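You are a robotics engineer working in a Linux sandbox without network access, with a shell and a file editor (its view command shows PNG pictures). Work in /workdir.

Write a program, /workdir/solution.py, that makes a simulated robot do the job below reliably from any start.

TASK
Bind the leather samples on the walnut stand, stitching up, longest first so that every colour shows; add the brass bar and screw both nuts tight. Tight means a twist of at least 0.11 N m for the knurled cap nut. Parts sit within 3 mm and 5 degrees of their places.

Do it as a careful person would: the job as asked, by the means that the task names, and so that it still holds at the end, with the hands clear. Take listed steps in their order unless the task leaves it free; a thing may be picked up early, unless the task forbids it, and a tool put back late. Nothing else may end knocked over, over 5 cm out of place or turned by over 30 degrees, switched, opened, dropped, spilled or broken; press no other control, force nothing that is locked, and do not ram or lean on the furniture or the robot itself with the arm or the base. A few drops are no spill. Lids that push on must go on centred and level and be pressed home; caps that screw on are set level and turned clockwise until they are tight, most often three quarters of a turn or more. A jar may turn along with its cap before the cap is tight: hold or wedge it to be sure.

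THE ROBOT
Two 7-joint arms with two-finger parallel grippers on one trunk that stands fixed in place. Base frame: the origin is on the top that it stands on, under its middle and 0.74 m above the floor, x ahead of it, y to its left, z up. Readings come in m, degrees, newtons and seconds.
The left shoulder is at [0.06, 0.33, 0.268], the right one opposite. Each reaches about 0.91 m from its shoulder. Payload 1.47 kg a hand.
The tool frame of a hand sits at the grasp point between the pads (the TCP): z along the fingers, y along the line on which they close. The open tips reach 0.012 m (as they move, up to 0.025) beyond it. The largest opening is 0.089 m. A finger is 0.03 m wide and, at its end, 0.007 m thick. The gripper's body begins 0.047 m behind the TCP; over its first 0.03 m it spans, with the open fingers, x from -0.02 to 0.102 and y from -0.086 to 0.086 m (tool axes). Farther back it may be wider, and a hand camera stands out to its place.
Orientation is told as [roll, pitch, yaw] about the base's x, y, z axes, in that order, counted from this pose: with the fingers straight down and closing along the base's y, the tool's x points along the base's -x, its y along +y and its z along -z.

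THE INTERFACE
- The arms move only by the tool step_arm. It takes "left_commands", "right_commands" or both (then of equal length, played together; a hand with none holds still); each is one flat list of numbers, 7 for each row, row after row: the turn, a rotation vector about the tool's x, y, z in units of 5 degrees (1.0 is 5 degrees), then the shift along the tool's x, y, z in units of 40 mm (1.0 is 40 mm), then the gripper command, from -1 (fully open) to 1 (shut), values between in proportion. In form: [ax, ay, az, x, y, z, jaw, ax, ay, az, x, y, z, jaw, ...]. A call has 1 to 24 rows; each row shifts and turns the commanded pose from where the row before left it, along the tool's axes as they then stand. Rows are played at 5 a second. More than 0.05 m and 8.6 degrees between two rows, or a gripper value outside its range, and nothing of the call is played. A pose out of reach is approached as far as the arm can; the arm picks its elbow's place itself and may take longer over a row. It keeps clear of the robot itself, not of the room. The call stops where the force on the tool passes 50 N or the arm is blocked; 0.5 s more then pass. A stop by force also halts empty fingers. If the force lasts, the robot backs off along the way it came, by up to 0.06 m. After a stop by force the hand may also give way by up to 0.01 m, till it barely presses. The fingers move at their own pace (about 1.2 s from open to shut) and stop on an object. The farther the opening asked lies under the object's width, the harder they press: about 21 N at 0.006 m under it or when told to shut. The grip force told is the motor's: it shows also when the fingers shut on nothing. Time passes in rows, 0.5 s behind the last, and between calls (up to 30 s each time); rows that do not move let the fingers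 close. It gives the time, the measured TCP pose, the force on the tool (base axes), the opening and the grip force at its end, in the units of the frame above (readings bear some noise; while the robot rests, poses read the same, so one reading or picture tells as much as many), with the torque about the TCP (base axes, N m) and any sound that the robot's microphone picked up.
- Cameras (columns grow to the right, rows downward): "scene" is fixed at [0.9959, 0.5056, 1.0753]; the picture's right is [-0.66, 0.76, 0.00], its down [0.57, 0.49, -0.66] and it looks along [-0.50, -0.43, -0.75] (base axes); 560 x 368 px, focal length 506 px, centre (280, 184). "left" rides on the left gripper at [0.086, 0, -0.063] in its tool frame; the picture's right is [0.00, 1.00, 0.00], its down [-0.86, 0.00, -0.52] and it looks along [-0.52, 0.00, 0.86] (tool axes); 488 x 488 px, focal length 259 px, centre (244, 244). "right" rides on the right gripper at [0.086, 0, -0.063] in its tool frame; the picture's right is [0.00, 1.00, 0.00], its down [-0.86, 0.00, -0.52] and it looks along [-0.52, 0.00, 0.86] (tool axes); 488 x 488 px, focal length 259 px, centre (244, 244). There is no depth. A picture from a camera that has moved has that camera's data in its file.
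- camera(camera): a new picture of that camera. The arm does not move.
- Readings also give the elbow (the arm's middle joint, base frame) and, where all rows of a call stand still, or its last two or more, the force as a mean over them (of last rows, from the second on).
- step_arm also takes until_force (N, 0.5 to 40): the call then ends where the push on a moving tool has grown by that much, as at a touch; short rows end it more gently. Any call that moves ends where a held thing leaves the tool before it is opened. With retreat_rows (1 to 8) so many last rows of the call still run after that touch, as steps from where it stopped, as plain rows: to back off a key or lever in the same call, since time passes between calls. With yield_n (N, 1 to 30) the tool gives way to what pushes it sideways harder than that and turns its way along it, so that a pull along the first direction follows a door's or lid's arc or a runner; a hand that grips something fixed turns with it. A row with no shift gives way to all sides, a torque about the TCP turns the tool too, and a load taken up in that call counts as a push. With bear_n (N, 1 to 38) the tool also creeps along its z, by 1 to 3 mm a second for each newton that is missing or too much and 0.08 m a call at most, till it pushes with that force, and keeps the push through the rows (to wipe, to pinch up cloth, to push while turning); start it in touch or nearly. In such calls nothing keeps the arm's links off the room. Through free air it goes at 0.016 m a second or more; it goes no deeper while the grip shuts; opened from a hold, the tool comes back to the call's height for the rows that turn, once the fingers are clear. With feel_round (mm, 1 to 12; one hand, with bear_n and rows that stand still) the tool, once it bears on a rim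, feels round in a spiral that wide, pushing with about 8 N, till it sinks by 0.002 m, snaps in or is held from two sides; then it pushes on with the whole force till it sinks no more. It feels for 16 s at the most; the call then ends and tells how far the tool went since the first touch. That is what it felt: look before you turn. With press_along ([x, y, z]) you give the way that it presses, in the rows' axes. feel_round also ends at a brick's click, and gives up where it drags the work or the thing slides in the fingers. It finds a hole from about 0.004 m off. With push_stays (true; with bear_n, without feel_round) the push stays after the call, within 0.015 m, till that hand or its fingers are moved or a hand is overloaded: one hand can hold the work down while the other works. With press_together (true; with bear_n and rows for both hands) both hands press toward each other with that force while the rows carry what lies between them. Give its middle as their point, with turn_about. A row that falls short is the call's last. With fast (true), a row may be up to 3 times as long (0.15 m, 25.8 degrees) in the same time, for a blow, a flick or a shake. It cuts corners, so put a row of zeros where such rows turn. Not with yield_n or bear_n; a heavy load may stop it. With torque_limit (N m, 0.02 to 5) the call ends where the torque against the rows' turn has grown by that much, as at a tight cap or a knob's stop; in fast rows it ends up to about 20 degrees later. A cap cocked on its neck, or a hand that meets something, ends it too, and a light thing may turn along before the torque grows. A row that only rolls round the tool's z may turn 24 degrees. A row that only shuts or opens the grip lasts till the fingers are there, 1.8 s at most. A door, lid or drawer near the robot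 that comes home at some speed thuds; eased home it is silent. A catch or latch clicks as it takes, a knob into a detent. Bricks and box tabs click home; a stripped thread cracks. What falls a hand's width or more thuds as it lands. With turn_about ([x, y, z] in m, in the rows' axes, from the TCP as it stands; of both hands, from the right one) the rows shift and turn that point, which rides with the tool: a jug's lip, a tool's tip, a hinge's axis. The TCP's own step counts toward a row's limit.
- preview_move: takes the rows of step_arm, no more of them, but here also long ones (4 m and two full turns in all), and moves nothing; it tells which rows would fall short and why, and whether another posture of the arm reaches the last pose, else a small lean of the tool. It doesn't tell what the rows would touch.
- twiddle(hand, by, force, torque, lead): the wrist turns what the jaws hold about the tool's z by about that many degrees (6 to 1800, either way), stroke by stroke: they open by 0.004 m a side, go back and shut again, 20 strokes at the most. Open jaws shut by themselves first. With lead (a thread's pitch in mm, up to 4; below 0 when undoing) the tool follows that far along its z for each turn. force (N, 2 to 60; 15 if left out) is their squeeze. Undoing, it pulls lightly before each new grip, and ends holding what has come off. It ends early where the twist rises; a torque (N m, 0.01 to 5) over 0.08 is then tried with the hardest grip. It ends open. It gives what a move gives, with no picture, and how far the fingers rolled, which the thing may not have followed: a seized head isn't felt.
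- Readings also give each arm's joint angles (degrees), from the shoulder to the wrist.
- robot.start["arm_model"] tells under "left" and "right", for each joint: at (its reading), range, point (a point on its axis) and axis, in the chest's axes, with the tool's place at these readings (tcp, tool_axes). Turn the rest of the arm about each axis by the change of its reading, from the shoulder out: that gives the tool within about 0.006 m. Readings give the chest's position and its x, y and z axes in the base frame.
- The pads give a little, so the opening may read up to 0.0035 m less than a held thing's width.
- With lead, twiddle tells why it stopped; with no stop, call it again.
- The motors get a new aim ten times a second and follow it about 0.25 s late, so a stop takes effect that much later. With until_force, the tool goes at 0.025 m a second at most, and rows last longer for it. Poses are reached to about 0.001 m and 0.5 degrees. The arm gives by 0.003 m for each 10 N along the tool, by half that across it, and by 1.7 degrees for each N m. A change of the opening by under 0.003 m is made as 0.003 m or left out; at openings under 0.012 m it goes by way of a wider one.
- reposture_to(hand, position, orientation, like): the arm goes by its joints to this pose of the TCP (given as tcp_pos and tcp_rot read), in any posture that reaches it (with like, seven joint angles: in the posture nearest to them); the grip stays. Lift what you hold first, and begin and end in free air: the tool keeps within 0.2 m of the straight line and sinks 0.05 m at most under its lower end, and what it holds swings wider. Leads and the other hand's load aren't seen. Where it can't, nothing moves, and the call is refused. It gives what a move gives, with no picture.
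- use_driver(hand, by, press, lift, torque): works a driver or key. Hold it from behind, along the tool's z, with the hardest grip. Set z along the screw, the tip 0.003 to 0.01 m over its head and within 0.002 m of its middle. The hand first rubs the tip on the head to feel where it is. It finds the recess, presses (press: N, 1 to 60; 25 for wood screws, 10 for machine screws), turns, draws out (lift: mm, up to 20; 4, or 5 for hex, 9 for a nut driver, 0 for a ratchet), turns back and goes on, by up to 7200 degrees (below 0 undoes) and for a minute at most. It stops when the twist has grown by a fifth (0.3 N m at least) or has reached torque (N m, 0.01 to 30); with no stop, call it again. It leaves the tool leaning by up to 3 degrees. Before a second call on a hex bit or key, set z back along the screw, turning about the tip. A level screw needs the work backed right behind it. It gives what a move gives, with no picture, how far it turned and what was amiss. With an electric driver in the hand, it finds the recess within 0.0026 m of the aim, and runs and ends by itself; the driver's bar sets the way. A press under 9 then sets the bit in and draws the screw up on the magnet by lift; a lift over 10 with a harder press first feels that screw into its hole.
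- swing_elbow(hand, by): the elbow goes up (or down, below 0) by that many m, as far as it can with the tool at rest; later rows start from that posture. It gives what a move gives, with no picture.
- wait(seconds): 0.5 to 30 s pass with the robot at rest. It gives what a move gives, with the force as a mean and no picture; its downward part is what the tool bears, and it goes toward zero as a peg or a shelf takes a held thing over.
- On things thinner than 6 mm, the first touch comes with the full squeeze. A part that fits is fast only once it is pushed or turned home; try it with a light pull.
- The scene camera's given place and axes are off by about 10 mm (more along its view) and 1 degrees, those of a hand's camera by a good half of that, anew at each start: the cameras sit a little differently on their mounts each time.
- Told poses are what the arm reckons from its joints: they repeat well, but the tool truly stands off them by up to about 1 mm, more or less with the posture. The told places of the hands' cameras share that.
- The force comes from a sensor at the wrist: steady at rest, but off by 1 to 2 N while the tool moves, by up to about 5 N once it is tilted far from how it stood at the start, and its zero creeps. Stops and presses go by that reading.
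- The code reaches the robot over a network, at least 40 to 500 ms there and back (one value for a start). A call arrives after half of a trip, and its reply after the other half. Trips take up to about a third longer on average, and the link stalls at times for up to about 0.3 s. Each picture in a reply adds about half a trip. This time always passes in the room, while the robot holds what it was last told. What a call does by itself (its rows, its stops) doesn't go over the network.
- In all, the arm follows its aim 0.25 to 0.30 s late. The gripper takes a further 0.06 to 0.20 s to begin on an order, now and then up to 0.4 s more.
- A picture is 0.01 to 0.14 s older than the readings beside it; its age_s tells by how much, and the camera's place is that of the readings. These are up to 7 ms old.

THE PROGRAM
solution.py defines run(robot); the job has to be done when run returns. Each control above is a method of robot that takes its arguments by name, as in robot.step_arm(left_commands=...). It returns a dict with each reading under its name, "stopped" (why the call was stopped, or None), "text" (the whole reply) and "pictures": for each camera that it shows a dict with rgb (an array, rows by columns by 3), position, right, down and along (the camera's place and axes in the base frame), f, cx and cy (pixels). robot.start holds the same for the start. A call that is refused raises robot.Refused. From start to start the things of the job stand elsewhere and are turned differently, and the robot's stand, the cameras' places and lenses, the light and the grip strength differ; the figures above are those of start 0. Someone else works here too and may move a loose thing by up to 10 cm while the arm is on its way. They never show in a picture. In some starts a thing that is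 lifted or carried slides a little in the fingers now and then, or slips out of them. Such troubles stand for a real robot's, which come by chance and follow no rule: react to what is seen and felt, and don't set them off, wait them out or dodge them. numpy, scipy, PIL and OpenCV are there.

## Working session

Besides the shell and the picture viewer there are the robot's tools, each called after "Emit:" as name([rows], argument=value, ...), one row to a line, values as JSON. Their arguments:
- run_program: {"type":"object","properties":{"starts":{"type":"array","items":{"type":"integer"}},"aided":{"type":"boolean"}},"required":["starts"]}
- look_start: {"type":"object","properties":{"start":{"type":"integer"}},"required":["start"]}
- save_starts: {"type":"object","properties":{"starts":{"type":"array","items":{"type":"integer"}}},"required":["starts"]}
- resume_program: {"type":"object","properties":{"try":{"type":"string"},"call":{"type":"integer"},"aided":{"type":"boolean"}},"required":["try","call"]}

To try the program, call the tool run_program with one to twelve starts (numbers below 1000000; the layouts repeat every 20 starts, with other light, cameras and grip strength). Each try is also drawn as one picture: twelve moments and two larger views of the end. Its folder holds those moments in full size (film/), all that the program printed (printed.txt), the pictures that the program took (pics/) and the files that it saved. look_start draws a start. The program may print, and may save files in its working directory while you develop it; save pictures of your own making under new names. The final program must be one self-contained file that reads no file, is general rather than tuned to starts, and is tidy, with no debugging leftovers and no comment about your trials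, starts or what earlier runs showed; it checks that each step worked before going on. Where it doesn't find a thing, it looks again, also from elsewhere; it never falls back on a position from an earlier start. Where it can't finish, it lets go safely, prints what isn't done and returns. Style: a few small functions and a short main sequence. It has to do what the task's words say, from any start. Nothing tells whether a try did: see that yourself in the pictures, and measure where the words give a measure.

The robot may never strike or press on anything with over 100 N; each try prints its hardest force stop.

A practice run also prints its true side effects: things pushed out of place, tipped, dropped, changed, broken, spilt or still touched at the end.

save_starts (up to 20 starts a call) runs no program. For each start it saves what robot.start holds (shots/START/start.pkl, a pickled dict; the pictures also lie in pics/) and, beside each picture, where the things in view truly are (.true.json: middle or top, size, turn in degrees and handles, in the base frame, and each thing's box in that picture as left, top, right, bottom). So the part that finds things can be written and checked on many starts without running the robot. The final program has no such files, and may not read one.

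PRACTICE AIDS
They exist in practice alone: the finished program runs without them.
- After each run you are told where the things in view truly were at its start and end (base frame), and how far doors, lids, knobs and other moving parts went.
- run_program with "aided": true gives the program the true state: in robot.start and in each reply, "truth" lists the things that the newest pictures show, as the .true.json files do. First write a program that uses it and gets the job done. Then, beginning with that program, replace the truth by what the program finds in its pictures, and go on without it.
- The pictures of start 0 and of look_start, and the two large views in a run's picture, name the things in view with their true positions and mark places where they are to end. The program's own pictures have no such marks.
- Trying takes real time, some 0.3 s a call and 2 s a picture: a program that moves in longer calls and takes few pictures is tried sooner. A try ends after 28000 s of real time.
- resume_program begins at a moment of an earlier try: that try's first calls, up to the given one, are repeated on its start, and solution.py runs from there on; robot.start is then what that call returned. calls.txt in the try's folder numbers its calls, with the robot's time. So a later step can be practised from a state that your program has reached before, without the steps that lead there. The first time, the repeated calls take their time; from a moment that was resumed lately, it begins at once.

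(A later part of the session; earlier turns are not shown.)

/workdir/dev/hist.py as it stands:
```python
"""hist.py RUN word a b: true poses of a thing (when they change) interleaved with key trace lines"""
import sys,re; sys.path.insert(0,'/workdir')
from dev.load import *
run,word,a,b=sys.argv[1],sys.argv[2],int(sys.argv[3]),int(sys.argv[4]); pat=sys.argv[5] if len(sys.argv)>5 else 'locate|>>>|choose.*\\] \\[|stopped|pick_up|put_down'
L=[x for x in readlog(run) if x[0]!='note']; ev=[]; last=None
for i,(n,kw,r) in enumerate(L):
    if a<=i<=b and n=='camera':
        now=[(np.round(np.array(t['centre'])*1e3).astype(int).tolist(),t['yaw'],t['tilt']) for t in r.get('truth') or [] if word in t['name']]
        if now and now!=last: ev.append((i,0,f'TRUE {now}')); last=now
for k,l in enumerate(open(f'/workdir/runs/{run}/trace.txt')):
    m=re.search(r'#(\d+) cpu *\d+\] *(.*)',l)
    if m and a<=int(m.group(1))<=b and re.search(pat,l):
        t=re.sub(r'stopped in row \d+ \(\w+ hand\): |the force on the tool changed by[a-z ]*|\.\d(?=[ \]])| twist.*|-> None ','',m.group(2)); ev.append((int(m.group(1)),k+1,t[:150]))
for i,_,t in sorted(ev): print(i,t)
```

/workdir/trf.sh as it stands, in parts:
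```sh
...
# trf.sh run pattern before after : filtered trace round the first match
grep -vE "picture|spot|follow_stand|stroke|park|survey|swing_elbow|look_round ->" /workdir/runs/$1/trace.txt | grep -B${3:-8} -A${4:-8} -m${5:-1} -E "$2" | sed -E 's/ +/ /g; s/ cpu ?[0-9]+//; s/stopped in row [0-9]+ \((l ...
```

Emit:
run_program(starts=[107,47,87,7,129,9,118,101,5,114,130], aided=true)

```text
start 107: the program ran to its end; ended at 410 s after 228 calls; force stops 0; side effects: none; picture: runs/051_start107/film.png
truly, at the start (base frame, m): walnut sample stand middle [0.232, 0.069, 0.044], turned 90.0 degrees; black leather sample middle [0.228, 0.245, 0.019], turned 90.0 degrees; red leather sample middle [0.182, -0.034, 0.019], turned 91.0 degrees; blue leather sample middle [0.18, -0.198, 0.019], turned 91.0 degrees; brown leather sample middle [0.212, 0.163, 0.019], turned 90.0 degrees; green leather sample middle [0.167, -0.117, 0.019], turned 91.0 degrees; orange leather sample middle [0.332, -0.113, 0.019], turned 91.0 degrees; grey leather sample middle [0.375, 0.163, 0.019], turned 90.0 degrees; yellow leather sample middle [0.343, -0.195, 0.019], turned 91.0 degrees; pink leather sample middle [0.343, -0.031, 0.019], turned 91.0 degrees; cream leather sample middle [0.388, 0.245, 0.019], turned 90.0 degrees; brass binding bar middle [0.072, 0.149, 0.004], turned -122.0 degrees; knurled cap nut middle [0.269, 0.296, 0.015], turned 75.0 degrees; knurled cap nut middle [0.183, 0.37, 0.011], turned 99.0 degrees; short divider middle [0.391, -0.328, 0.025], turned -180.0 degrees; red dauber middle [0.281, -0.33, 0.058], turned 90.0 degrees
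truly, at the end (base frame, m): walnut sample stand middle [0.232, 0.069, 0.044], turned 90.0 degrees; black leather sample middle [0.228, 0.245, 0.019], turned 90.0 degrees; red leather sample middle [0.182, -0.034, 0.019], turned 91.0 degrees; blue leather sample middle [0.18, -0.198, 0.019], turned 91.0 degrees; brown leather sample middle [0.212, 0.163, 0.019], turned 90.0 degrees; green leather sample middle [0.167, -0.117, 0.019], turned 91.0 degrees; orange leather sample middle [0.332, -0.113, 0.019], turned 91.0 degrees; grey leather sample middle [0.375, 0.163, 0.019], turned 90.0 degrees; yellow leather sample middle [0.343, -0.195, 0.019], turned 91.0 degrees; pink leather sample middle [0.343, -0.031, 0.019], turned 91.0 degrees; cream leather sample middle [0.389, 0.245, 0.019], turned 90.0 degrees; brass binding bar middle [0.072, 0.149, 0.004], turned -122.0 degrees; knurled cap nut middle [0.316, 0.318, 0.015], turned 77.0 degrees; knurled cap nut middle [0.18, 0.371, 0.01], turned 96.0 degrees; long divider middle [0.416, -0.62, 0.025], turned 90.0 degrees; letter n type middle [0.287, 0.577, 0.02], turned 90.0 degrees

start 47: the program ran to its end; ended at 544 s after 296 calls; force stops 0; side effects: none; picture: runs/051_start47/film.png
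truly, at the start (base frame, m): walnut sample stand middle [0.232, 0.069, 0.044], turned 90.0 degrees; black leather sample middle [0.228, 0.245, 0.019], turned 90.0 degrees; red leather sample middle [0.182, -0.034, 0.019], turned 91.0 degrees; blue leather sample middle [0.18, -0.198, 0.019], turned 91.0 degrees; brown leather sample middle [0.212, 0.163, 0.019], turned 90.0 degrees; green leather sample middle [0.167, -0.117, 0.019], turned 91.0 degrees; orange leather sample middle [0.332, -0.113, 0.019], turned 91.0 degrees; grey leather sample middle [0.375, 0.163, 0.019], turned 90.0 degrees; yellow leather sample middle [0.343, -0.195, 0.019], turned 91.0 degrees; pink leather sample middle [0.343, -0.031, 0.019], turned 91.0 degrees; cream leather sample middle [0.388, 0.245, 0.019], turned 90.0 degrees; brass binding bar middle [0.072, 0.149, 0.004], turned -122.0 degrees; knurled cap nut middle [0.269, 0.296, 0.015], turned 75.0 degrees; knurled cap nut middle [0.183, 0.37, 0.011], turned 99.0 degrees; short divider middle [0.391, -0.328, 0.025], turned -180.0 degrees; short divider middle [0.391, -0.37, 0.025], turned -180.0 degrees
truly, at the end (base frame, m): walnut sample stand middle [0.232, 0.069, 0.044], turned 90.0 degrees; black leather sample middle [0.228, 0.245, 0.019], turned 90.0 degrees; red leather sample middle [0.182, -0.034, 0.019], turned 91.0 degrees; blue leather sample middle [0.18, -0.198, 0.019], turned 91.0 degrees; brown leather sample middle [0.212, 0.163, 0.019], turned 90.0 degrees; green leather sample middle [0.167, -0.117, 0.019], turned 91.0 degrees; orange leather sample middle [0.332, -0.113, 0.019], turned 91.0 degrees; grey leather sample middle [0.375, 0.163, 0.019], turned 90.0 degrees; yellow leather sample middle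 [0.343, -0.195, 0.019], turned 91.0 degrees; pink leather sample middle [0.343, -0.031, 0.019], turned 91.0 degrees; cream leather sample middle [0.389, 0.245, 0.019], turned 90.0 degrees; brass binding bar middle [0.072, 0.149, 0.004], turned -122.0 degrees; knurled cap nut middle [0.269, 0.296, 0.015], turned 75.0 degrees; knurled cap nut middle [0.315, 0.317, 0.015], turned -13.0 degrees; long divider middle [0.416, -0.62, 0.025], turned 90.0 degrees; letter n type middle [0.287, 0.577, 0.02], turned 90.0 degrees
Trouble: the second nut is out of reach.
Trouble: the second nut is out of reach.

start 87: the program ran to its end; ended at 323 s after 170 calls; force stops 0; side effects: none; picture: runs/051_start87/film.png
truly, at the start (base frame, m): walnut sample stand middle [0.232, 0.069, 0.044], turned 90.0 degrees; black leather sample middle [0.228, 0.245, 0.019], turned 90.0 degrees; red leather sample middle [0.182, -0.034, 0.019], turned 91.0 degrees; blue leather sample middle [0.18, -0.198, 0.019], turned 91.0 degrees; brown leather sample middle [0.212, 0.163, 0.019], turned 90.0 degrees; green leather sample middle [0.167, -0.117, 0.019], turned 91.0 degrees; orange leather sample middle [0.332, -0.113, 0.019], turned 91.0 degrees; grey leather sample middle [0.375, 0.163, 0.019], turned 90.0 degrees; yellow leather sample middle [0.343, -0.195, 0.019], turned 91.0 degrees; pink leather sample middle [0.343, -0.031, 0.019], turned 91.0 degrees; cream leather sample middle [0.388, 0.245, 0.019], turned 90.0 degrees; brass binding bar middle [0.072, 0.149, 0.004], turned -122.0 degrees; knurled cap nut middle [0.269, 0.296, 0.015], turned 75.0 degrees; knurled cap nut middle [0.183, 0.37, 0.011], turned 99.0 degrees; short divider middle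 [0.391, -0.328, 0.025], turned -180.0 degrees; short divider middle [0.391, -0.37, 0.025], turned -180.0 degrees
truly, at the end (base frame, m): walnut sample stand middle [0.232, 0.069, 0.044], turned 90.0 degrees; black leather sample middle [0.228, 0.245, 0.019], turned 90.0 degrees; red leather sample middle [0.182, -0.034, 0.019], turned 91.0 degrees; blue leather sample middle [0.18, -0.198, 0.019], turned 91.0 degrees; brown leather sample middle [0.212, 0.163, 0.019], turned 90.0 degrees; green leather sample middle [0.167, -0.117, 0.019], turned 91.0 degrees; orange leather sample middle [0.332, -0.113, 0.019], turned 91.0 degrees; grey leather sample middle [0.375, 0.163, 0.019], turned 90.0 degrees; yellow leather sample middle [0.343, -0.195, 0.019], turned 91.0 degrees; pink leather sample middle [0.343, -0.031, 0.019], turned 91.0 degrees; cream leather sample middle [0.388, 0.245, 0.019], turned 90.0 degrees; brass binding bar middle [0.072, 0.149, 0.004], turned -122.0 degrees; knurled cap nut middle [0.269, 0.296, 0.015], turned 75.0 degrees; knurled cap nut middle [0.357, 0.315, 0.015], turned 77.0 degrees; long divider middle [0.416, -0.62, 0.025], turned 90.0 degrees; letter n type middle [0.287, 0.577, 0.02], turned 90.0 degrees

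start 7: the program ran to its end; ended at 407 s after 220 calls; force stops 0; side effects: none; picture: runs/051_start7/film.png
truly, at the start (base frame, m): walnut sample stand middle [0.232, 0.069, 0.044], turned 90.0 degrees; black leather sample middle [0.228, 0.245, 0.019], turned 90.0 degrees; red leather sample middle [0.182, -0.034, 0.019], turned 91.0 degrees; blue leather sample middle [0.18, -0.198, 0.019], turned 91.0 degrees; brown leather sample middle [0.212, 0.163, 0.019], turned 90.0 degrees; green leather sample middle [0.167, -0.117, 0.019], turned 91.0 degrees; orange leather sample middle [0.332, -0.113, 0.019], turned 91.0 degrees; grey leather sample middle [0.375, 0.163, 0.019], turned 90.0 degrees; yellow leather sample middle [0.343, -0.195, 0.019], turned 91.0 degrees; pink leather sample middle [0.343, -0.031, 0.019], turned 91.0 degrees; cream leather sample middle [0.388, 0.245, 0.019], turned 90.0 degrees; brass binding bar middle [0.072, 0.149, 0.004], turned -122.0 degrees; knurled cap nut middle [0.269, 0.296, 0.015], turned 75.0 degrees; knurled cap nut middle [0.183, 0.37, 0.011], turned 99.0 degrees; short divider middle [0.391, -0.328, 0.025], turned -180.0 degrees; red dauber middle [0.281, -0.33, 0.058], turned 90.0 degrees
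truly, at the end (base frame, m): walnut sample stand middle [0.232, 0.069, 0.044], turned 90.0 degrees; black leather sample middle [0.228, 0.245, 0.019], turned 90.0 degrees; red leather sample middle [0.182, -0.034, 0.019], turned 91.0 degrees; blue leather sample middle [0.18, -0.198, 0.019], turned 91.0 degrees; brown leather sample middle [0.212, 0.163, 0.019], turned 90.0 degrees; green leather sample middle [0.167, -0.117, 0.019], turned 91.0 degrees; orange leather sample middle [0.332, -0.113, 0.019], turned 91.0 degrees; grey leather sample middle [0.375, 0.163, 0.019], turned 90.0 degrees; yellow leather sample middle [0.343, -0.195, 0.019], turned 91.0 degrees; pink leather sample middle [0.343, -0.031, 0.019], turned 91.0 degrees; cream leather sample middle [0.389, 0.245, 0.019], turned 90.0 degrees; brass binding bar middle [0.072, 0.149, 0.004], turned -122.0 degrees; knurled cap nut middle [0.314, 0.317, 0.015], turned 75.0 degrees; knurled cap nut middle [0.182, 0.37, 0.011], turned 99.0 degrees; long divider middle [0.416, -0.62, 0.025], turned 90.0 degrees; long divider stand middle [0.416, -0.62, 0.009], turned 90.0 degrees

start 129: the program ran to its end; ended at 403 s after 232 calls; force stops 0; side effects: none; picture: runs/051_start129/film.png
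truly, at the start (base frame, m): walnut sample stand middle [0.312, 0.046, 0.044], turned 91.0 degrees; black leather sample middle [0.228, 0.245, 0.019], turned 90.0 degrees; red leather sample middle [0.177, -0.076, 0.019], turned 92.0 degrees; blue leather sample middle [0.178, -0.24, 0.019], turned 92.0 degrees; brown leather sample middle [0.211, 0.163, 0.019], turned 90.0 degrees; green leather sample middle [0.164, -0.158, 0.019], turned 92.0 degrees; orange leather sample middle [0.328, -0.152, 0.019], turned 92.0 degrees; grey leather sample middle [0.375, 0.163, 0.019], turned 90.0 degrees; yellow leather sample middle [0.34, -0.234, 0.019], turned 92.0 degrees; pink leather sample middle [0.339, -0.07, 0.019], turned 92.0 degrees; cream leather sample middle [0.388, 0.245, 0.019], turned 90.0 degrees; brass binding bar middle [0.174, 0.363, 0.011], turned 168.0 degrees; knurled cap nut middle [0.47, 0.244, 0.007], turned -68.0 degrees; knurled cap nut middle [0.48, 0.2, 0.007], turned -19.0 degrees; short divider middle [0.391, -0.328, 0.025], turned -180.0 degrees; red dauber middle [0.281, -0.33, 0.058], turned 90.0 degrees
truly, at the end (base frame, m): walnut sample stand middle [0.312, 0.046, 0.044], turned 91.0 degrees; black leather sample middle [0.228, 0.245, 0.019], turned 90.0 degrees; red leather sample middle [0.177, -0.076, 0.019], turned 92.0 degrees; blue leather sample middle [0.178, -0.24, 0.019], turned 92.0 degrees; brown leather sample middle [0.212, 0.163, 0.019], turned 90.0 degrees; green leather sample middle [0.164, -0.158, 0.019], turned 92.0 degrees; orange leather sample middle [0.328, -0.152, 0.019], turned 92.0 degrees; grey leather sample middle [0.375, 0.163, 0.019], turned 90.0 degrees; yellow leather sample middle [0.34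, -0.234, 0.019], turned 92.0 degrees; pink leather sample middle [0.339, -0.07, 0.019], turned 92.0 degrees; cream leather sample middle [0.388, 0.245, 0.019], turned 90.0 degrees; brass binding bar middle [0.357, 0.316, 0.012], turned -180.0 degrees; knurled cap nut middle [0.47, 0.244, 0.007], turned -68.0 degrees; knurled cap nut middle [0.48, 0.2, 0.007], turned -19.0 degrees; long divider middle [0.416, -0.62, 0.025], turned 90.0 degrees; letter n type middle [0.287, 0.577, 0.02], turned 90.0 degrees
Trouble: the fingers did not close on the bar.

start 9: the program ran to its end; ended at 245 s after 140 calls; force stops 0; side effects: none; picture: runs/051_start9/film.png
truly, at the start (base frame, m): walnut sample stand middle [0.312, 0.046, 0.044], turned 91.0 degrees; black leather sample middle [0.228, 0.245, 0.019], turned 90.0 degrees; red leather sample middle [0.177, -0.076, 0.019], turned 92.0 degrees; blue leather sample middle [0.178, -0.24, 0.019], turned 92.0 degrees; brown leather sample middle [0.211, 0.163, 0.019], turned 90.0 degrees; green leather sample middle [0.164, -0.158, 0.019], turned 92.0 degrees; orange leather sample middle [0.328, -0.152, 0.019], turned 92.0 degrees; grey leather sample middle [0.375, 0.163, 0.019], turned 90.0 degrees; yellow leather sample middle [0.34, -0.234, 0.019], turned 92.0 degrees; pink leather sample middle [0.339, -0.07, 0.019], turned 92.0 degrees; cream leather sample middle [0.388, 0.245, 0.019], turned 90.0 degrees; brass binding bar middle [0.174, 0.363, 0.011], turned 168.0 degrees; knurled cap nut middle [0.47, 0.244, 0.007], turned -68.0 degrees; knurled cap nut middle [0.48, 0.2, 0.007], turned -19.0 degrees; short divider middle [0.391, -0.328, 0.025], turned -180.0 degrees; short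 divider middle [0.391, -0.37, 0.025], turned -180.0 degrees
truly, at the end (base frame, m): walnut sample stand middle [0.312, 0.046, 0.044], turned 91.0 degrees; black leather sample middle [0.228, 0.245, 0.019], turned 90.0 degrees; red leather sample middle [0.177, -0.076, 0.019], turned 92.0 degrees; blue leather sample middle [0.178, -0.24, 0.019], turned 92.0 degrees; brown leather sample middle [0.212, 0.163, 0.019], turned 90.0 degrees; green leather sample middle [0.164, -0.158, 0.019], turned 92.0 degrees; orange leather sample middle [0.328, -0.152, 0.019], turned 92.0 degrees; grey leather sample middle [0.375, 0.163, 0.019], turned 90.0 degrees; yellow leather sample middle [0.34, -0.234, 0.019], turned 92.0 degrees; pink leather sample middle [0.339, -0.07, 0.019], turned 92.0 degrees; cream leather sample middle [0.388, 0.245, 0.019], turned 90.0 degrees; brass binding bar middle [0.316, 0.315, 0.012], turned 150.0 degrees; knurled cap nut middle [0.47, 0.244, 0.007], turned -68.0 degrees; knurled cap nut middle [0.48, 0.2, 0.007], turned -19.0 degrees; long divider middle [0.416, -0.62, 0.025], turned 90.0 degrees; letter n type middle [0.287, 0.577, 0.02], turned 90.0 degrees

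start 118: the program ran to its end; ended at 299 s after 153 calls; force stops 0; side effects: none; picture: runs/051_start118/film.png
truly, at the start (base frame, m): walnut sample stand middle [0.244, 0.05, 0.044], turned 94.0 degrees; black leather sample middle [0.231, 0.25, 0.019], turned 89.0 degrees; red leather sample middle [0.245, -0.063, 0.019], turned 90.0 degrees; blue leather sample middle [0.24, -0.227, 0.019], turned 90.0 degrees; brown leather sample middle [0.212, 0.168, 0.019], turned 89.0 degrees; green leather sample middle [0.229, -0.145, 0.019], turned 90.0 degrees; orange leather sample middle [0.393, -0.145, 0.019], turned 90.0 degrees; grey leather sample middle [0.376, 0.165, 0.019], turned 89.0 degrees; yellow leather sample middle [0.402, -0.227, 0.019], turned 90.0 degrees; pink leather sample middle [0.407, -0.063, 0.019], turned 90.0 degrees; cream leather sample middle [0.391, 0.246, 0.019], turned 89.0 degrees; brass binding bar middle [0.263, 0.352, 0.012], turned -160.0 degrees; knurled cap nut middle [0.164, 0.316, 0.015], turned -135.0 degrees; knurled cap nut middle [0.1, 0.239, 0.007], turned -146.0 degrees; short divider middle [0.391, -0.328, 0.025], turned -180.0 degrees; short divider middle [0.391, -0.37, 0.025], turned -180.0 degrees
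truly, at the end (base frame, m): walnut sample stand middle [0.244, 0.05, 0.044], turned 94.0 degrees; black leather sample middle [0.21, 0.261, 0.019], turned 92.0 degrees; red leather sample middle [0.245, -0.063, 0.019], turned 90.0 degrees; blue leather sample middle [0.24, -0.227, 0.019], turned 90.0 degrees; brown leather sample middle [0.197, 0.178, 0.019], turned 92.0 degrees; green leather sample middle [0.229, -0.145, 0.019], turned 90.0 degrees; orange leather sample middle [0.393, -0.145, 0.019], turned 90.0 degrees; grey leather sample middle [0.36, 0.183, 0.019], turned 91.0 degrees; yellow leather sample middle [0.402, -0.227, 0.019], turned 90.0 degrees; pink leather sample middle [0.407, -0.063, 0.019], turned 90.0 degrees; cream leather sample middle [0.37, 0.267, 0.019], turned 92.0 degrees; brass binding bar middle [0.234, 0.366, 0.012], turned -156.0 degrees; knurled cap nut middle [0.14, 0.324, 0.015], turned -132.0 degrees; knurled cap nut middle [0.36, 0.316, 0.015], turned -56.0 degrees; long divider middle [0.416, -0.62, 0.025], turned 90.0 degrees; long divider stand middle [0.416, -0.62, 0.009], turned 90.0 degrees

start 101: the program ran to its end; ended at 801 s after 436 calls; force stops 0; side effects: none; picture: runs/051_start101/film.png
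truly, at the start (base frame, m): walnut sample stand middle [0.311, 0.062, 0.044], turned 91.0 degrees; black leather sample middle [0.228, 0.245, 0.019], turned 90.0 degrees; red leather sample middle [0.237, -0.068, 0.019], turned 93.0 degrees; blue leather sample middle [0.24, -0.233, 0.019], turned 93.0 degrees; brown leather sample middle [0.211, 0.163, 0.019], turned 90.0 degrees; green leather sample middle [0.225, -0.151, 0.019], turned 93.0 degrees; orange leather sample middle [0.389, -0.143, 0.019], turned 93.0 degrees; grey leather sample middle [0.375, 0.163, 0.019], turned 90.0 degrees; yellow leather sample middle [0.402, -0.224, 0.019], turned 93.0 degrees; pink leather sample middle [0.398, -0.06, 0.019], turned 93.0 degrees; cream leather sample middle [0.388, 0.245, 0.019], turned 90.0 degrees; brass binding bar middle [0.295, 0.328, 0.012], turned -155.0 degrees; knurled cap nut middle [0.115, 0.224, 0.007], turned 176.0 degrees; knurled cap nut middle [0.162, 0.309, 0.015], turned -49.0 degrees; short divider middle [0.391, -0.328, 0.025], turned -180.0 degrees; red dauber middle [0.281, -0.33, 0.058], turned 90.0 degrees
truly, at the end (base frame, m): walnut sample stand middle [0.311, 0.062, 0.044], turned 91.0 degrees; black leather sample middle [0.228, 0.245, 0.019], turned 90.0 degrees; red leather sample middle [0.237, -0.068, 0.019], turned 93.0 degrees; blue leather sample middle [0.24, -0.233, 0.019], turned 93.0 degrees; brown leather sample middle [0.212, 0.163, 0.019], turned 90.0 degrees; green leather sample middle [0.225, -0.151, 0.019], turned 93.0 degrees; orange leather sample middle [0.389, -0.143, 0.019], turned 93.0 degrees; grey leather sample middle [0.375, 0.163, 0.019], turned 90.0 degrees; yellow leather sample middle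 [0.402, -0.224, 0.019], turned 93.0 degrees; pink leather sample middle [0.398, -0.06, 0.019], turned 93.0 degrees; cream leather sample middle [0.389, 0.245, 0.019], turned 90.0 degrees; brass binding bar middle [0.295, 0.328, 0.012], turned -155.0 degrees; knurled cap nut middle [0.332, -0.074, 0.029], turned 150.0 degrees; knurled cap nut middle [0.332, -0.075, 0.015], turned -92.0 degrees; long divider middle [0.416, -0.62, 0.025], turned 90.0 degrees; long divider stand middle [0.416, -0.62, 0.009], turned 90.0 degrees
Trouble: the second nut does not come to lie well.
Trouble: the second nut is not to be seen.
Trouble: dev limit.
Trouble: dev limit.
Trouble: dev limit.
Trouble: dev limit.
Trouble: dev limit.
Trouble: dev limit.
Trouble: dev limit.
Trouble: dev limit.
y", line 1819, in experiment
    try: persist(b, step, part)
         ~~~~~~~^^^^^^^^^^^^^^^
  File "solution.py", line 1795, in persist
    return _persist(bench, step, *a)
  File "solution.py", line 1673, in persist
    raise reason
  File "solution.py", line 1668, in persist
    bench.survey()
    ~~~~~~~~~~~~^^
  File "solution.py", line 1798, in _s
    if sum(x[0] != 'note' for x in _state['robot'].log) > G.get('LIMIT', 2200): raise Trouble('dev limit')
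                                                                                ^^^^^^^^^^^^^^^^^^^^^^^^^^
<run_path>.Trouble: dev limit

start 5: the program ran to its end; ended at 250 s after 150 calls; force stops 0; side effects: none; picture: runs/051_start5/film.png
truly, at the start (base frame, m): walnut sample stand middle [0.282, 0.062, 0.044], turned 87.0 degrees; black leather sample middle [0.241, 0.247, 0.019], turned 91.0 degrees; red leather sample middle [0.23, -0.079, 0.019], turned 89.0 degrees; blue leather sample middle [0.222, -0.243, 0.019], turned 89.0 degrees; brown leather sample middle [0.226, 0.164, 0.019], turned 91.0 degrees; green leather sample middle [0.212, -0.161, 0.019], turned 89.0 degrees; orange leather sample middle [0.376, -0.164, 0.019], turned 89.0 degrees; grey leather sample middle [0.39, 0.167, 0.019], turned 91.0 degrees; yellow leather sample middle [0.384, -0.246, 0.019], turned 89.0 degrees; pink leather sample middle [0.391, -0.082, 0.019], turned 89.0 degrees; cream leather sample middle [0.402, 0.249, 0.019], turned 91.0 degrees; brass binding bar middle [0.093, 0.125, 0.004], turned -95.0 degrees; knurled cap nut middle [0.26, 0.351, 0.015], turned -84.0 degrees; knurled cap nut middle [0.177, 0.31, 0.015], turned -13.0 degrees; short divider middle [0.391, -0.328, 0.025], turned -180.0 degrees; short divider middle [0.391, -0.37, 0.025], turned -180.0 degrees
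truly, at the end (base frame, m): walnut sample stand middle [0.282, 0.062, 0.044], turned 87.0 degrees; black leather sample middle [0.241, 0.247, 0.019], turned 91.0 degrees; red leather sample middle [0.23, -0.079, 0.019], turned 89.0 degrees; blue leather sample middle [0.222, -0.243, 0.019], turned 89.0 degrees; green leather sample middle [0.212, -0.161, 0.019], turned 89.0 degrees; orange leather sample middle [0.376, -0.164, 0.019], turned 89.0 degrees; grey leather sample middle [0.39, 0.167, 0.019], turned 91.0 degrees; yellow leather sample middle [0.384, -0.246, 0.019], turned 89.0 degrees; pink leather sample middle [0.391, -0.082, 0.019], turned 89.0 degrees; cream leather sample middle [0.402, 0.249, 0.019], turned 91.0 degrees; brass binding bar middle [0.093, 0.125, 0.004], turned -95.0 degrees; knurled cap nut middle [0.26, 0.351, 0.015], turned -84.0 degrees; knurled cap nut middle [0.327, 0.318, 0.015], turned -11.0 degrees; long divider middle [0.416, -0.62, 0.025], turned 90.0 degrees; letter n type middle [0.287, 0.577, 0.02], turned 90.0 degrees; letter a type middle [0.287, 0.523, 0.02], turned 90.0 degrees

start 114: the program ran to its end; ended at 335 s after 146 calls; force stops 0; side effects: none; picture: runs/051_start114/film.png
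truly, at the start (base frame, m): walnut sample stand middle [0.36, 0.049, 0.044], turned -91.0 degrees; black leather sample middle [0.228, 0.245, 0.019], turned 90.0 degrees; red leather sample middle [0.248, -0.074, 0.019], turned 88.0 degrees; blue leather sample middle [0.236, -0.238, 0.019], turned 88.0 degrees; brown leather sample middle [0.211, 0.163, 0.019], turned 90.0 degrees; green leather sample middle [0.228, -0.155, 0.019], turned 88.0 degrees; orange leather sample middle [0.392, -0.161, 0.019], turned 88.0 degrees; grey leather sample middle [0.375, 0.163, 0.019], turned 90.0 degrees; yellow leather sample middle [0.399, -0.244, 0.019], turned 88.0 degrees; pink leather sample middle [0.409, -0.08, 0.019], turned 88.0 degrees; cream leather sample middle [0.388, 0.245, 0.019], turned 90.0 degrees; brass binding bar middle [0.22, 0.38, 0.008], turned 33.0 degrees; knurled cap nut middle [0.47, 0.245, 0.007], turned -143.0 degrees; knurled cap nut middle [0.017, 0.256, 0.007], turned 98.0 degrees; short divider middle [0.391, -0.328, 0.025], turned -180.0 degrees; sample board middle [0.296, 0.245, 0.008], turned 90.0 degrees
truly, at the end (base frame, m): walnut sample stand middle [0.36, 0.049, 0.044], turned -91.0 degrees; black leather sample middle [0.228, 0.245, 0.019], turned 90.0 degrees; red leather sample middle [0.248, -0.074, 0.019], turned 88.0 degrees; blue leather sample middle [0.236, -0.238, 0.019], turned 88.0 degrees; brown leather sample middle [0.212, 0.163, 0.019], turned 90.0 degrees; green leather sample middle [0.228, -0.155, 0.019], turned 88.0 degrees; orange leather sample middle [0.392, -0.161, 0.019], turned 88.0 degrees; grey leather sample middle [0.375, 0.163, 0.019], turned 90.0 degrees; yellow leather sample middle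 [0.399, -0.244, 0.019], turned 88.0 degrees; pink leather sample middle [0.409, -0.08, 0.019], turned 88.0 degrees; cream leather sample middle [0.388, 0.245, 0.019], turned 90.0 degrees; brass binding bar middle [0.22, 0.38, 0.008], turned 33.0 degrees; knurled cap nut middle [0.47, 0.245, 0.007], turned -143.0 degrees; knurled cap nut middle [0.317, 0.316, 0.015], turned -171.0 degrees; long divider middle [0.416, -0.62, 0.025], turned 90.0 degrees; letter n type middle [0.287, 0.577, 0.02], turned 90.0 degrees

start 130: the program ran to its end; ended at 248 s after 141 calls; force stops 0; side effects: none; picture: runs/051_start130/film.png
truly, at the start (base frame, m): walnut sample stand middle [0.302, 0.06, 0.044], turned 89.0 degrees; black leather sample middle [0.252, 0.242, 0.019], turned 91.0 degrees; red leather sample middle [0.217, -0.08, 0.019], turned 90.0 degrees; blue leather sample middle [0.211, -0.244, 0.019], turned 90.0 degrees; brown leather sample middle [0.237, 0.16, 0.019], turned 91.0 degrees; green leather sample middle [0.2, -0.162, 0.019], turned 90.0 degrees; orange leather sample middle [0.365, -0.162, 0.019], turned 90.0 degrees; grey leather sample middle [0.401, 0.163, 0.019], turned 91.0 degrees; yellow leather sample middle [0.374, -0.244, 0.019], turned 90.0 degrees; pink leather sample middle [0.379, -0.081, 0.019], turned 90.0 degrees; cream leather sample middle [0.413, 0.245, 0.019], turned 91.0 degrees; brass binding bar middle [0.176, 0.319, 0.012], turned 152.0 degrees; knurled cap nut middle [0.092, 0.057, 0.007], turned -71.0 degrees; knurled cap nut middle [0.436, 0.375, 0.009], turned 179.0 degrees; short divider middle [0.391, -0.328, 0.025], turned -180.0 degrees; short divider middle [0.391, -0.37, 0.025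], turned -180.0 degrees
truly, at the end (base frame, m): walnut sample stand middle [0.302, 0.06, 0.044], turned 89.0 degrees; black leather sample middle [0.252, 0.242, 0.019], turned 91.0 degrees; red leather sample middle [0.217, -0.08, 0.019], turned 90.0 degrees; blue leather sample middle [0.211, -0.244, 0.019], turned 90.0 degrees; brown leather sample middle [0.237, 0.16, 0.019], turned 91.0 degrees; green leather sample middle [0.2, -0.162, 0.019], turned 90.0 degrees; orange leather sample middle [0.365, -0.162, 0.019], turned 90.0 degrees; grey leather sample middle [0.401, 0.163, 0.019], turned 91.0 degrees; yellow leather sample middle [0.374, -0.244, 0.019], turned 90.0 degrees; pink leather sample middle [0.379, -0.081, 0.019], turned 90.0 degrees; cream leather sample middle [0.413, 0.245, 0.019], turned 91.0 degrees; brass binding bar middle [0.339, 0.315, 0.012], turned 151.0 degrees; knurled cap nut middle [0.092, 0.057, 0.007], turned -71.0 degrees; knurled cap nut middle [0.436, 0.375, 0.009], turned 179.0 degrees; long divider middle [0.416, -0.62, 0.025], turned 90.0 degrees; letter n type middle [0.287, 0.577, 0.02], turned 90.0 degrees
```

```bash
cd /workdir && f(){ grep -E "locate|drag|choose|Trouble|put_down|pick_up|bound|preview|stopped" runs/$1/trace.txt | cut -c1-205 | sed 's/the arm would meet the //; s/and 0.0 degrees; //; s/no clear posture reaches the la[a-z ]*/NP /; s/another posture of the arm[a-z ]*/AP /' | head -$2; }; for r in 107 47 87 7; do echo == $r; f 051_start$r 22; done
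```

```text
== 107
[ 104.3 #75 cpu   63]   choose 84 -> right 2.13 [266.3 358.3 40.9 | 180.0 -40.0 120.0]
[ 141.1 #81 cpu   64]   choose 25 -> right 2.20 [216.7 298.8 57.2 | 180.0 -20.0 180.0]
[ 147.5 #86 cpu   64]   locate -> None the second nut @[181.9 366.4 5.3 | 0.0 30.0 90.0]
[ 147.5 #86 cpu   64]   choose 0 -> right NONE
[ 165.2 #91 cpu   68]     preview row 20: robot's body; short by 0.005 m NP [174.6 378.5 63.5 | 180.0 -60.0 -90.0]
[ 165.2 #92 cpu   68]     preview row 20: robot's body; short by 0.009 m NP [174.5 373.9 65.9 | 180.0 -45.0 -90.0]
[ 165.2 #93 cpu   69]     preview row 20: robot's body; short by 0.005 m NP [174.6 379.9 59.5 | 180.0 -45.0 -90.0]
[ 165.2 #94 cpu   69]     preview row 20: robot's body; short by 0.011 m NP [175.4 374.0 65.8 | 169.7 -43.7 -69.8]
[ 165.2 #95 cpu   69]     preview row 20: robot's body; short by 0.005 m NP [173.5 374.0 65.8 | -169.7 -43.7 -110.2]
[ 165.2 #96 cpu   69]     preview row 20: robot's body; short by 0.047 m NP [174.7 382.8 55.7 | 180.0 -60.0 -90.0]
[ 165.2 #96 cpu   69]   choose 31 -> left NONE
[ 171.4 #99 cpu   73]     preview row 19: robot's body; short by 0.007 m NP [181.9 380.0 28.8 | 180.0 30.0 90.0]
[ 171.4 #100 cpu   73]     preview row 22: robot's body; short by 0.005 m NP [181.9 381.6 28.5 | 180.0 -60.0 -90.0]
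[ 171.4 #101 cpu   74]     preview row 22: robot's body; short by 0.009 m NP [181.9 376.8 30.9 | 180.0 -45.0 -90.0]
[ 171.4 #102 cpu   74]     preview row 22: robot's body; short by 0.005 m AP [181.9 383.1 24.5 | 180.0 -45.0 -90.0]
[ 171.4 #103 cpu   75]     preview row 19: robot's body; short by 0.011 m NP [182.9 376.9 30.8 | 169.7 -43.7 -69.8]
[ 171.4 #104 cpu   75]     preview row 23: robot's body; short by 0.005 m AP [180.9 376.9 30.8 | -169.7 -43.7 -110.2]
[ 171.4 #104 cpu   75]   choose 31 -> left NONE
[ 171.4 #104 cpu   75] drag . the second nut @[181.9 366.4 5.3 | 0.0 30.0 90.0]
[ 171.4 #105 cpu   82]     preview row 23: robot's body; short by 0.007 m NP [185.4 373.1 75.9 | 180.0 -40.0 -90.0]
[ 171.4 #106 cpu   82]     preview row 23: robot's body; short by 0.007 m NP [185.4 373.1 75.9 | 180.0 -40.0 -90.0]
[ 171.4 #107 cpu   82]     preview row 23: robot's body; short by 0.007 m NP [185.3 373.2 75.9 | 180.0 -40.0 -89.7]
== 47
[ 112.9 #76 cpu   55]   choose 82 -> right 2.13 [266.9 359.6 40.9 | 180.0 -40.0 120.0]
[ 150.4 #82 cpu   55]   choose 23 -> right 2.20 [217.4 300.1 57.2 | 180.0 -20.0 180.0]
[ 157.4 #87 cpu   56]   locate -> None the second nut @[183.1 366.7 5.7 | 0.0 30.0 90.0]
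[ 157.4 #87 cpu   56]   choose 0 -> right NONE
[ 175.1 #92 cpu   59]     preview row 20: robot's body; short by 0.005 m NP [175.7 378.8 63.9 | 180.0 -60.0 -90.0]
[ 175.1 #93 cpu   60]     preview row 20: robot's body; short by 0.009 m NP [175.6 374.2 66.4 | 180.0 -45.0 -90.0]
[ 175.1 #94 cpu   60]     preview row 20: robot's body; short by 0.005 m NP [175.8 380.3 60.0 | 180.0 -45.0 -90.0]
[ 175.1 #95 cpu   60]     preview row 20: robot's body; short by 0.011 m NP [176.6 374.4 66.3 | 169.7 -43.7 -69.8]
[ 175.1 #96 cpu   60]     preview row 20: robot's body; short by 0.004 m NP [174.6 374.3 66.3 | -169.7 -43.7 -110.2]
[ 175.1 #97 cpu   61]     preview row 20: robot's body; short by 0.046 m NP [175.8 383.1 56.2 | 180.0 -60.0 -90.0]
[ 175.1 #97 cpu   61]   choose 31 -> left NONE
[ 182.2 #100 cpu   64]     preview row 19: robot's body; short by 0.005 m NP [183.1 380.3 29.3 | 180.0 30.0 90.0]
[ 182.2 #101 cpu   65]     preview row 22: robot's body; short by 0.007 m NP [183.1 377.1 31.4 | 180.0 -45.0 -90.0]
[ 182.2 #102 cpu   65]     preview row 22: robot's body; short by 0.003 m AP [183.1 383.5 25.0 | 180.0 -45.0 -90.0]
[ 182.2 #103 cpu   65]     preview row 19: robot's body; short by 0.01 m NP [184.1 377.2 31.3 | 169.7 -43.7 -69.8]
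[ 182.2 #104 cpu   66]     preview row 23: robot's body; short by 0.004 m AP [182.1 377.2 31.3 | -169.7 -43.7 -110.2]
[ 182.2 #104 cpu   66]   choose 31 -> left NONE
[ 182.2 #104 cpu   66] drag . the second nut @[183.1 366.7 5.7 | 0.0 30.0 90.0]
[ 182.2 #105 cpu   95]     preview row 24: robot's body; short by 0.026 m NP [187.8 370.5 76.4 | 180.0 -40.0 -105.0]
[ 182.2 #105 cpu   95]   choose 82 -> left NONE
[ 182.2 #105 cpu   95] >>> Trouble: the second nut is out of reach.
[ 269.5 #144 cpu   99]   choose 83 -> left 2.20 [247.5 329.0 57.2 | 180.0 -20.0 -150.0]
== 87
[ 128.2 #76 cpu   54]   choose 83 -> right 2.13 [267.9 359.2 40.9 | 180.0 -40.0 120.0]
[ 166.8 #82 cpu   54]   choose 23 -> right 2.20 [218.3 299.7 57.2 | 180.0 -20.0 180.0]
[ 173.8 #86 cpu   55]   locate -> None the second nut @[182.8 366.7 5.4 | 0.0 30.0 80.0]
[ 173.8 #86 cpu   55]   choose 0 -> right NONE
[ 192.6 #91 cpu   58]     preview row 21: robot's body; short by 0.026 m NP [177.6 378.7 63.6 | 165.7 -58.4 -74.7]
[ 192.6 #92 cpu   59]     preview row 19: robot's body; short by 0.004 m NP [178.1 374.1 66.0 | 169.7 -43.7 -79.8]
[ 192.6 #93 cpu   59]     preview row 22: robot's body; short by 0.005 m NP [178.0 378.6 63.6 | 180.0 -60.0 -100.0]
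[ 192.6 #94 cpu   59]     preview row 23: robot's body; short by 0.033 m NP [178.3 380.1 59.7 | 180.0 -45.0 -100.0]
[ 192.6 #95 cpu   59]     preview row 21: robot's body; short by 0.008 m NP [177.1 374.1 66.1 | 180.0 -45.0 -100.0]
[ 192.6 #96 cpu   60]     preview row 22: robot's body; short by 0.031 m NP [178.9 382.9 55.8 | 180.0 -60.0 -100.0]
[ 192.6 #96 cpu   60]   choose 40 -> left NONE
[ 201.3 #99 cpu   62]   choose 40 -> left 1.19 [185.1 380.1 29.0 | 180.0 -30.0 -100.0]
[ 232.4 #117 cpu   63]   pick_up -> True the second nut
[ 232.4 #117 cpu   63] put_down .
[ 232.4 #118 cpu   66]   choose 221 -> left 1.58 [315.4 313.9 36.6 | 180.0 0.2 -120.0]
[ 243.5 #122 cpu   66]     stopped left stopped in row 7 (left hand): the force on the tool changed by as much [314.8 313.0 37.6 | 180.0 0.2 -119.8] goal [315.4 313.9 30.6 | 180.0 0.2 -120.0] twist -0.01
[ 245.0 #124 cpu   67]   choose 192 -> left 1.32 [333.4 345.1 47.1 | 180.0 0.0 -120.0]
[ 251.7 #129 cpu   67]   choose 104 -> left 1.32 [298.8 285.2 47.1 | 180.0 0.0 60.0]
[ 267.1 #138 cpu   68]   locate -> None the second nut @[315.7 314.9 8.5 | 0.0 -0.0 0.0]
[ 267.1 #139 cpu   68]   choose 48 -> left 0.00 [315.7 314.9 35.7 | 180.0 0.0 60.0] [315.7 314.9 35.7 | 180.0 0.0 -30.0] [167.4 86.9 103.8 | 180.0 0.0 -179.9]
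[ 300.9 #159 cpu   70]   pick_up -> True the second nut
[ 303.6 #161 cpu   70] put_down .
== 7
[ 107.8 #75 cpu   56]   choose 83 -> right 2.13 [268.1 358.8 40.9 | 180.0 -40.0 120.0]
[ 144.6 #81 cpu   57]   choose 24 -> right 2.20 [218.5 299.3 57.2 | 180.0 -20.0 180.0]
[ 150.4 #85 cpu   57]   locate -> None the second nut @[183.7 366.3 4.5 | 0.0 30.0 90.0]
[ 150.4 #85 cpu   57]   choose 0 -> right NONE
[ 168.7 #91 cpu   61]     preview row 20: robot's body; short by 0.004 m NP [176.3 378.4 62.7 | 180.0 -60.0 -90.0]
[ 168.7 #92 cpu   61]     preview row 19: robot's body; short by 0.008 m NP [176.2 373.8 65.1 | 180.0 -45.0 -90.0]
[ 168.7 #93 cpu   61]     preview row 20: robot's body; short by 0.004 m NP [176.4 379.8 58.8 | 180.0 -45.0 -90.0]
[ 168.7 #94 cpu   62]     preview row 20: robot's body; short by 0.048 m NP [176.4 382.7 54.9 | 180.0 -60.0 -90.0]
[ 168.7 #94 cpu   62]   choose 29 -> left NONE
[ 174.7 #97 cpu   65]     preview row 19: robot's body; short by 0.005 m NP [183.7 379.9 28.0 | 180.0 30.0 90.0]
[ 174.7 #98 cpu   66]     preview row 21: robot's body; short by 0.007 m NP [183.7 376.6 30.1 | 180.0 -45.0 -90.0]
[ 174.7 #99 cpu   66]     preview row 22: robot's body; short by 0.003 m AP [183.7 383.0 23.8 | 180.0 -45.0 -90.0]
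[ 174.7 #99 cpu   67]   choose 29 -> left NONE
[ 174.7 #99 cpu   67] drag . the second nut @[183.7 366.3 4.5 | 0.0 30.0 90.0]
[ 174.7 #100 cpu   94]   choose 100 -> left 6.55 [205.1 364.1 40.1 | 180.0 -40.0 -120.0] [196.4 369.1 40.1 | 180.0 -40.0 -120.0]
[ 288.6 #148 cpu   99]   choose 175 -> right 1.32 [298.5 314.2 46.1 | 180.0 0.0 -150.0]
[ 302.1 #155 cpu  100]   choose 105 -> right 1.32 [285.8 266.9 46.1 | 180.0 0.0 120.0]
[ 309.1 #160 cpu  100]   locate -> None the second nut @[269.9 295.5 8.5 | 0.0 -0.0 0.0]
[ 309.1 #160 cpu  101]   choose 0 -> right NONE
[ 309.1 #161 cpu  103]   choose 105 -> right 0.00 [269.9 295.5 35.7 | 180.0 0.0 90.0]
[ 326.1 #170 cpu  105]   pick_up -> True the second nut
[ 326.1 #170 cpu  105] put_down .
```

```bash
cd /workdir && f(){ grep -E "locate|drag|choose|Trouble|put_down|pick_up|bound|stopped" runs/$1/trace.txt | cut -c1-205 | head -$2; }; f 051_start101 60; echo; f 051_start118 20; python dev/hist.py 051_start118 black 60 153 "pick_up" | cut -c1-120
```

```text
[ 124.0 #71 cpu   57]   choose 75 -> right 2.13 [244.0 343.5 48.9 | 180.0 -40.0 150.0]
[ 161.7 #77 cpu   57]   choose 26 -> right 2.20 [230.8 267.1 65.2 | 180.0 -20.0 -150.0]
[ 169.8 #81 cpu   58]   locate -> None the second nut @[161.8 309.0 8.5 | 0.0 -0.0 0.0]
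[ 169.8 #81 cpu   58]   choose 0 -> right NONE
[ 199.2 #102 cpu   65]   choose 21 -> left NONE
[ 218.1 #110 cpu   71]   choose 21 -> right 2.76 [170.0 300.7 32.6 | 180.0 -60.0 135.0]
[ 244.8 #120 cpu   72]   pick_up -> True the second nut
[ 244.8 #120 cpu   72] put_down .
[ 244.8 #121 cpu   75]   choose 299 -> right 3.72 [334.8 -85.7 37.5 | -179.9 -60.1 107.8]
[ 257.4 #125 cpu   75]     stopped right stopped in row 8 (right hand): the force on the tool changed by as muc [334.5 -86.1 37.7 | -179.9 -60.1 107.8] goal [334.8 -85.7 31.5 | -179.9 -60.1 107.8] twist -0
[ 259.1 #127 cpu   76]   choose 206 -> right 1.32 [348.8 -105.6 47.1 | 180.0 0.0 120.0]
[ 268.7 #133 cpu   76]   choose 110 -> right 1.32 [301.5 -92.9 47.1 | 180.0 0.0 30.0]
[ 277.7 #138 cpu   77]   locate -> None the second nut @[331.3 -76.4 8.5 | 0.0 -0.0 0.0]
[ 277.7 #138 cpu   77]   choose 0 -> right NONE
[ 277.7 #139 cpu   79]   choose 115 -> right 0.00 [331.3 -76.4 35.7 | 180.0 0.0 15.0]
[ 297.4 #148 cpu   80]   pick_up -> True the second nut
[ 297.4 #148 cpu   80] put_down .
[ 297.4 #149 cpu   82]   choose 119 -> right 2.38 [331.4 -75.7 35.2 | -179.9 0.1 17.7]
[ 306.2 #153 cpu   82]     stopped right stopped in row 8 (right hand): the force on the tool changed by as muc [331.8 -75.8 35.6 | -179.9 0.1 17.5] goal [331.4 -75.7 29.2 | -179.9 0.1 17.7] twist 0.0
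[ 307.8 #155 cpu   83]   choose 206 -> right 1.32 [301.5 -92.9 47.1 | 180.0 0.0 30.0]
[ 315.7 #161 cpu   83]   choose 108 -> right 1.32 [314.2 -45.6 47.1 | 180.0 0.0 -60.0]
[ 328.5 #169 cpu   84]   locate -> None the second nut @[331.4 -75.6 8.5 | 0.0 -0.0 0.0]
[ 328.5 #169 cpu   84]   choose 0 -> right NONE
[ 328.5 #170 cpu   87]   choose 116 -> right 0.00 [331.4 -75.6 35.7 | 180.0 0.0 180.0]
[ 355.9 #180 cpu   88]   pick_up -> True the second nut
[ 355.9 #180 cpu   88] put_down .
[ 355.9 #181 cpu   90]   choose 129 -> right 2.39 [331.4 -75.5 35.2 | -179.8 -0.3 -177.1]
[ 365.3 #185 cpu   91]     stopped right stopped in row 8 (right hand): the force on the tool changed by as muc [331.6 -75.7 35.7 | -179.8 -0.2 -177.3] goal [331.4 -75.5 29.2 | -179.8 -0.3 -177.1] twist 0.
[ 366.9 #187 cpu   91]   choose 206 -> right 1.32 [366.1 -75.6 47.1 | 180.0 0.0 180.0]
[ 374.5 #193 cpu   91]   choose 111 -> right 1.32 [331.5 -110.2 47.1 | 180.0 0.0 90.0]
[ 383.4 #198 cpu   92]   locate -> None the second nut @[330.9 -76.0 8.5 | 0.0 -0.0 0.0]
[ 383.4 #198 cpu   93]   choose 0 -> right NONE
[ 383.4 #199 cpu   95]   choose 112 -> right 0.00 [330.9 -76.0 35.7 | 180.0 0.0 15.0]
[ 405.1 #208 cpu   97]   pick_up -> True the second nut
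[ 405.1 #208 cpu   97] put_down .
[ 405.1 #209 cpu   98]   choose 118 -> right 2.38 [331.6 -75.6 35.1 | -180.0 -0.1 -11.8]
[ 414.8 #213 cpu   98]     stopped right stopped in row 8 (right hand): the force on the tool changed by as muc [331.4 -75.1 35.4 | 180.0 0.0 -12.0] goal [331.6 -75.6 29.1 | -180.0 -0.1 -11.8] twist 0.0
[ 416.4 #215 cpu   99]   choose 206 -> right 1.32 [296.9 -75.6 47.1 | 180.0 0.0 -0.0]
[ 423.9 #221 cpu   99]   choose 106 -> right 1.32 [331.5 -41.0 47.1 | 180.0 0.0 -90.0]
[ 433.2 #226 cpu  100]   locate -> None the second nut @[331.8 -75.6 8.5 | 0.0 -0.0 0.0]
[ 433.2 #226 cpu  100]   choose 0 -> right NONE
[ 433.2 #227 cpu  103]   choose 127 -> right 0.00 [331.8 -75.6 35.7 | 180.0 0.0 180.0]
[ 461.0 #237 cpu  104]   pick_up -> True the second nut
[ 461.0 #237 cpu  104] put_down .
[ 461.0 #238 cpu  107]   choose 131 -> right 2.39 [331.1 -75.6 35.0 | -179.9 -0.2 -177.1]
[ 470.6 #242 cpu  107]     stopped right stopped in row 8 (right hand): the force on the tool changed by as muc [331.3 -75.6 35.2 | 180.0 -0.1 -177.2] goal [331.1 -75.6 29.0 | -179.9 -0.2 -177.1] twist 0.0
[ 472.1 #244 cpu  108]   choose 206 -> right 1.32 [366.1 -75.6 47.1 | 180.0 0.0 180.0]
[ 479.9 #250 cpu  108]   choose 111 -> right 1.32 [331.5 -110.2 47.1 | 180.0 0.0 90.0]
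[ 488.9 #255 cpu  109]   locate -> None the second nut @[331.4 -75.8 8.5 | 0.0 -0.0 0.0]
[ 488.9 #255 cpu  109]   choose 0 -> right NONE
[ 488.9 #256 cpu  111]   choose 117 -> right 0.00 [331.4 -75.8 35.7 | 180.0 0.0 15.0]
[ 513.9 #268 cpu  113]   pick_up -> True the second nut
[ 513.9 #268 cpu  113] put_down .
[ 513.9 #269 cpu  115]   choose 119 -> right 2.38 [331.6 -75.6 35.0 | -179.9 0.1 17.7]
[ 523.3 #273 cpu  115]     stopped right stopped in row 8 (right hand): the force on the tool changed by as muc [331.5 -75.8 35.6 | -180.0 0.1 17.5] goal [331.6 -75.6 29.0 | -179.9 0.1 17.7] twist -0.01
[ 524.9 #274 cpu  115] >>> Trouble: the second nut does not come to lie well.
[ 598.2 #317 cpu  119]   choose 74 -> left 2.20 [153.8 153.1 57.2 | 180.0 -20.0 180.0]
[ 612.1 #325 cpu  120]   choose 25 -> left 3.21 [246.4 229.2 119.8 | 180.0 -40.0 -120.0]
[ 633.7 #340 cpu  121]   locate -> None the second nut @[115.2 224.1 0.5 | 0.0 -0.0 0.0]
[ 633.7 #340 cpu  121]   choose 0 -> left NONE

[ 122.4 #77 cpu   53]   choose 56 -> right 2.20 [98.5 158.6 57.2 | 180.0 -20.0 150.0]
[ 158.3 #82 cpu   53]   choose 29 -> right 3.21 [216.8 300.3 119.8 | 180.0 -40.0 150.0]
[ 165.5 #86 cpu   54]   locate -> None the second nut @[100.3 239.8 0.5 | 0.0 -0.0 0.0]
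[ 165.5 #86 cpu   54]   choose 0 -> right NONE
[ 185.1 #92 cpu   59]   choose 22 -> left NONE
[ 190.6 #95 cpu   62]   choose 22 -> left 1.90 [98.5 233.2 27.1 | 180.0 -45.0 75.0]
[ 215.0 #105 cpu   64]   pick_up -> True the second nut
[ 215.0 #105 cpu   64] put_down .
[ 215.0 #106 cpu   66]   choose 367 -> left 2.58 [366.8 314.8 36.8 | -179.9 -44.7 163.8]
[ 230.6 #111 cpu   67]     stopped left stopped in row 8 (left hand): the force on the tool changed by as much [366.0 314.9 37.4 | -179.5 -44.8 163.7] goal [366.8 314.8 30.8 | -179.9 -44.7 163.8] twist 0.0
[ 232.0 #113 cpu   68]   choose 201 -> left 1.32 [389.9 299.4 47.1 | 180.0 0.0 150.0]
[ 240.3 #119 cpu   68]   choose 111 -> left 1.32 [342.7 286.7 47.1 | 180.0 0.0 60.0]
[ 248.1 #124 cpu   69]   locate -> None the second nut @[360.1 316.4 8.5 | 0.0 -0.0 0.0]
[ 248.1 #125 cpu   69]   choose 48 -> left 0.00 [360.1 316.4 35.7 | 180.0 0.0 60.0] [360.1 316.4 35.7 | 180.0 0.0 -30.0] [177.2 63.3 103.9 | 180.0 0.0 -176.1]
[ 273.9 #140 cpu   70]     stopped left stopped in row 3 (left hand): the force on the tool changed by as much [358.4 317.2 37.8 | 179.9 0.0 -29.9] goal [359.0 316.7 35.7 | 180.0 0.0 -30.0] twist 0.0
[ 276.8 #142 cpu   70]   pick_up -> True the second nut
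[ 279.3 #144 cpu   70] put_down .
[ 279.3 #145 cpu   73]   choose 333 -> left 1.59 [359.5 317.0 37.3 | 180.0 -0.0 -31.1]
[ 288.1 #149 cpu   73]     stopped left stopped in row 9 (left hand): the force on the tool changed by as much [359.7 316.9 37.7 | 180.0 0.0 -31.2] goal [359.5 317.0 31.3 | 180.0 -0.0 -31.1] twist 0.01
68 TRUE [([231, 250, 19], 89.0, 0)]
105 pick_up -> True the second nut
118 TRUE [([209, 261, 19], 92.0, 0)]
142 pick_up -> True the second nut
```

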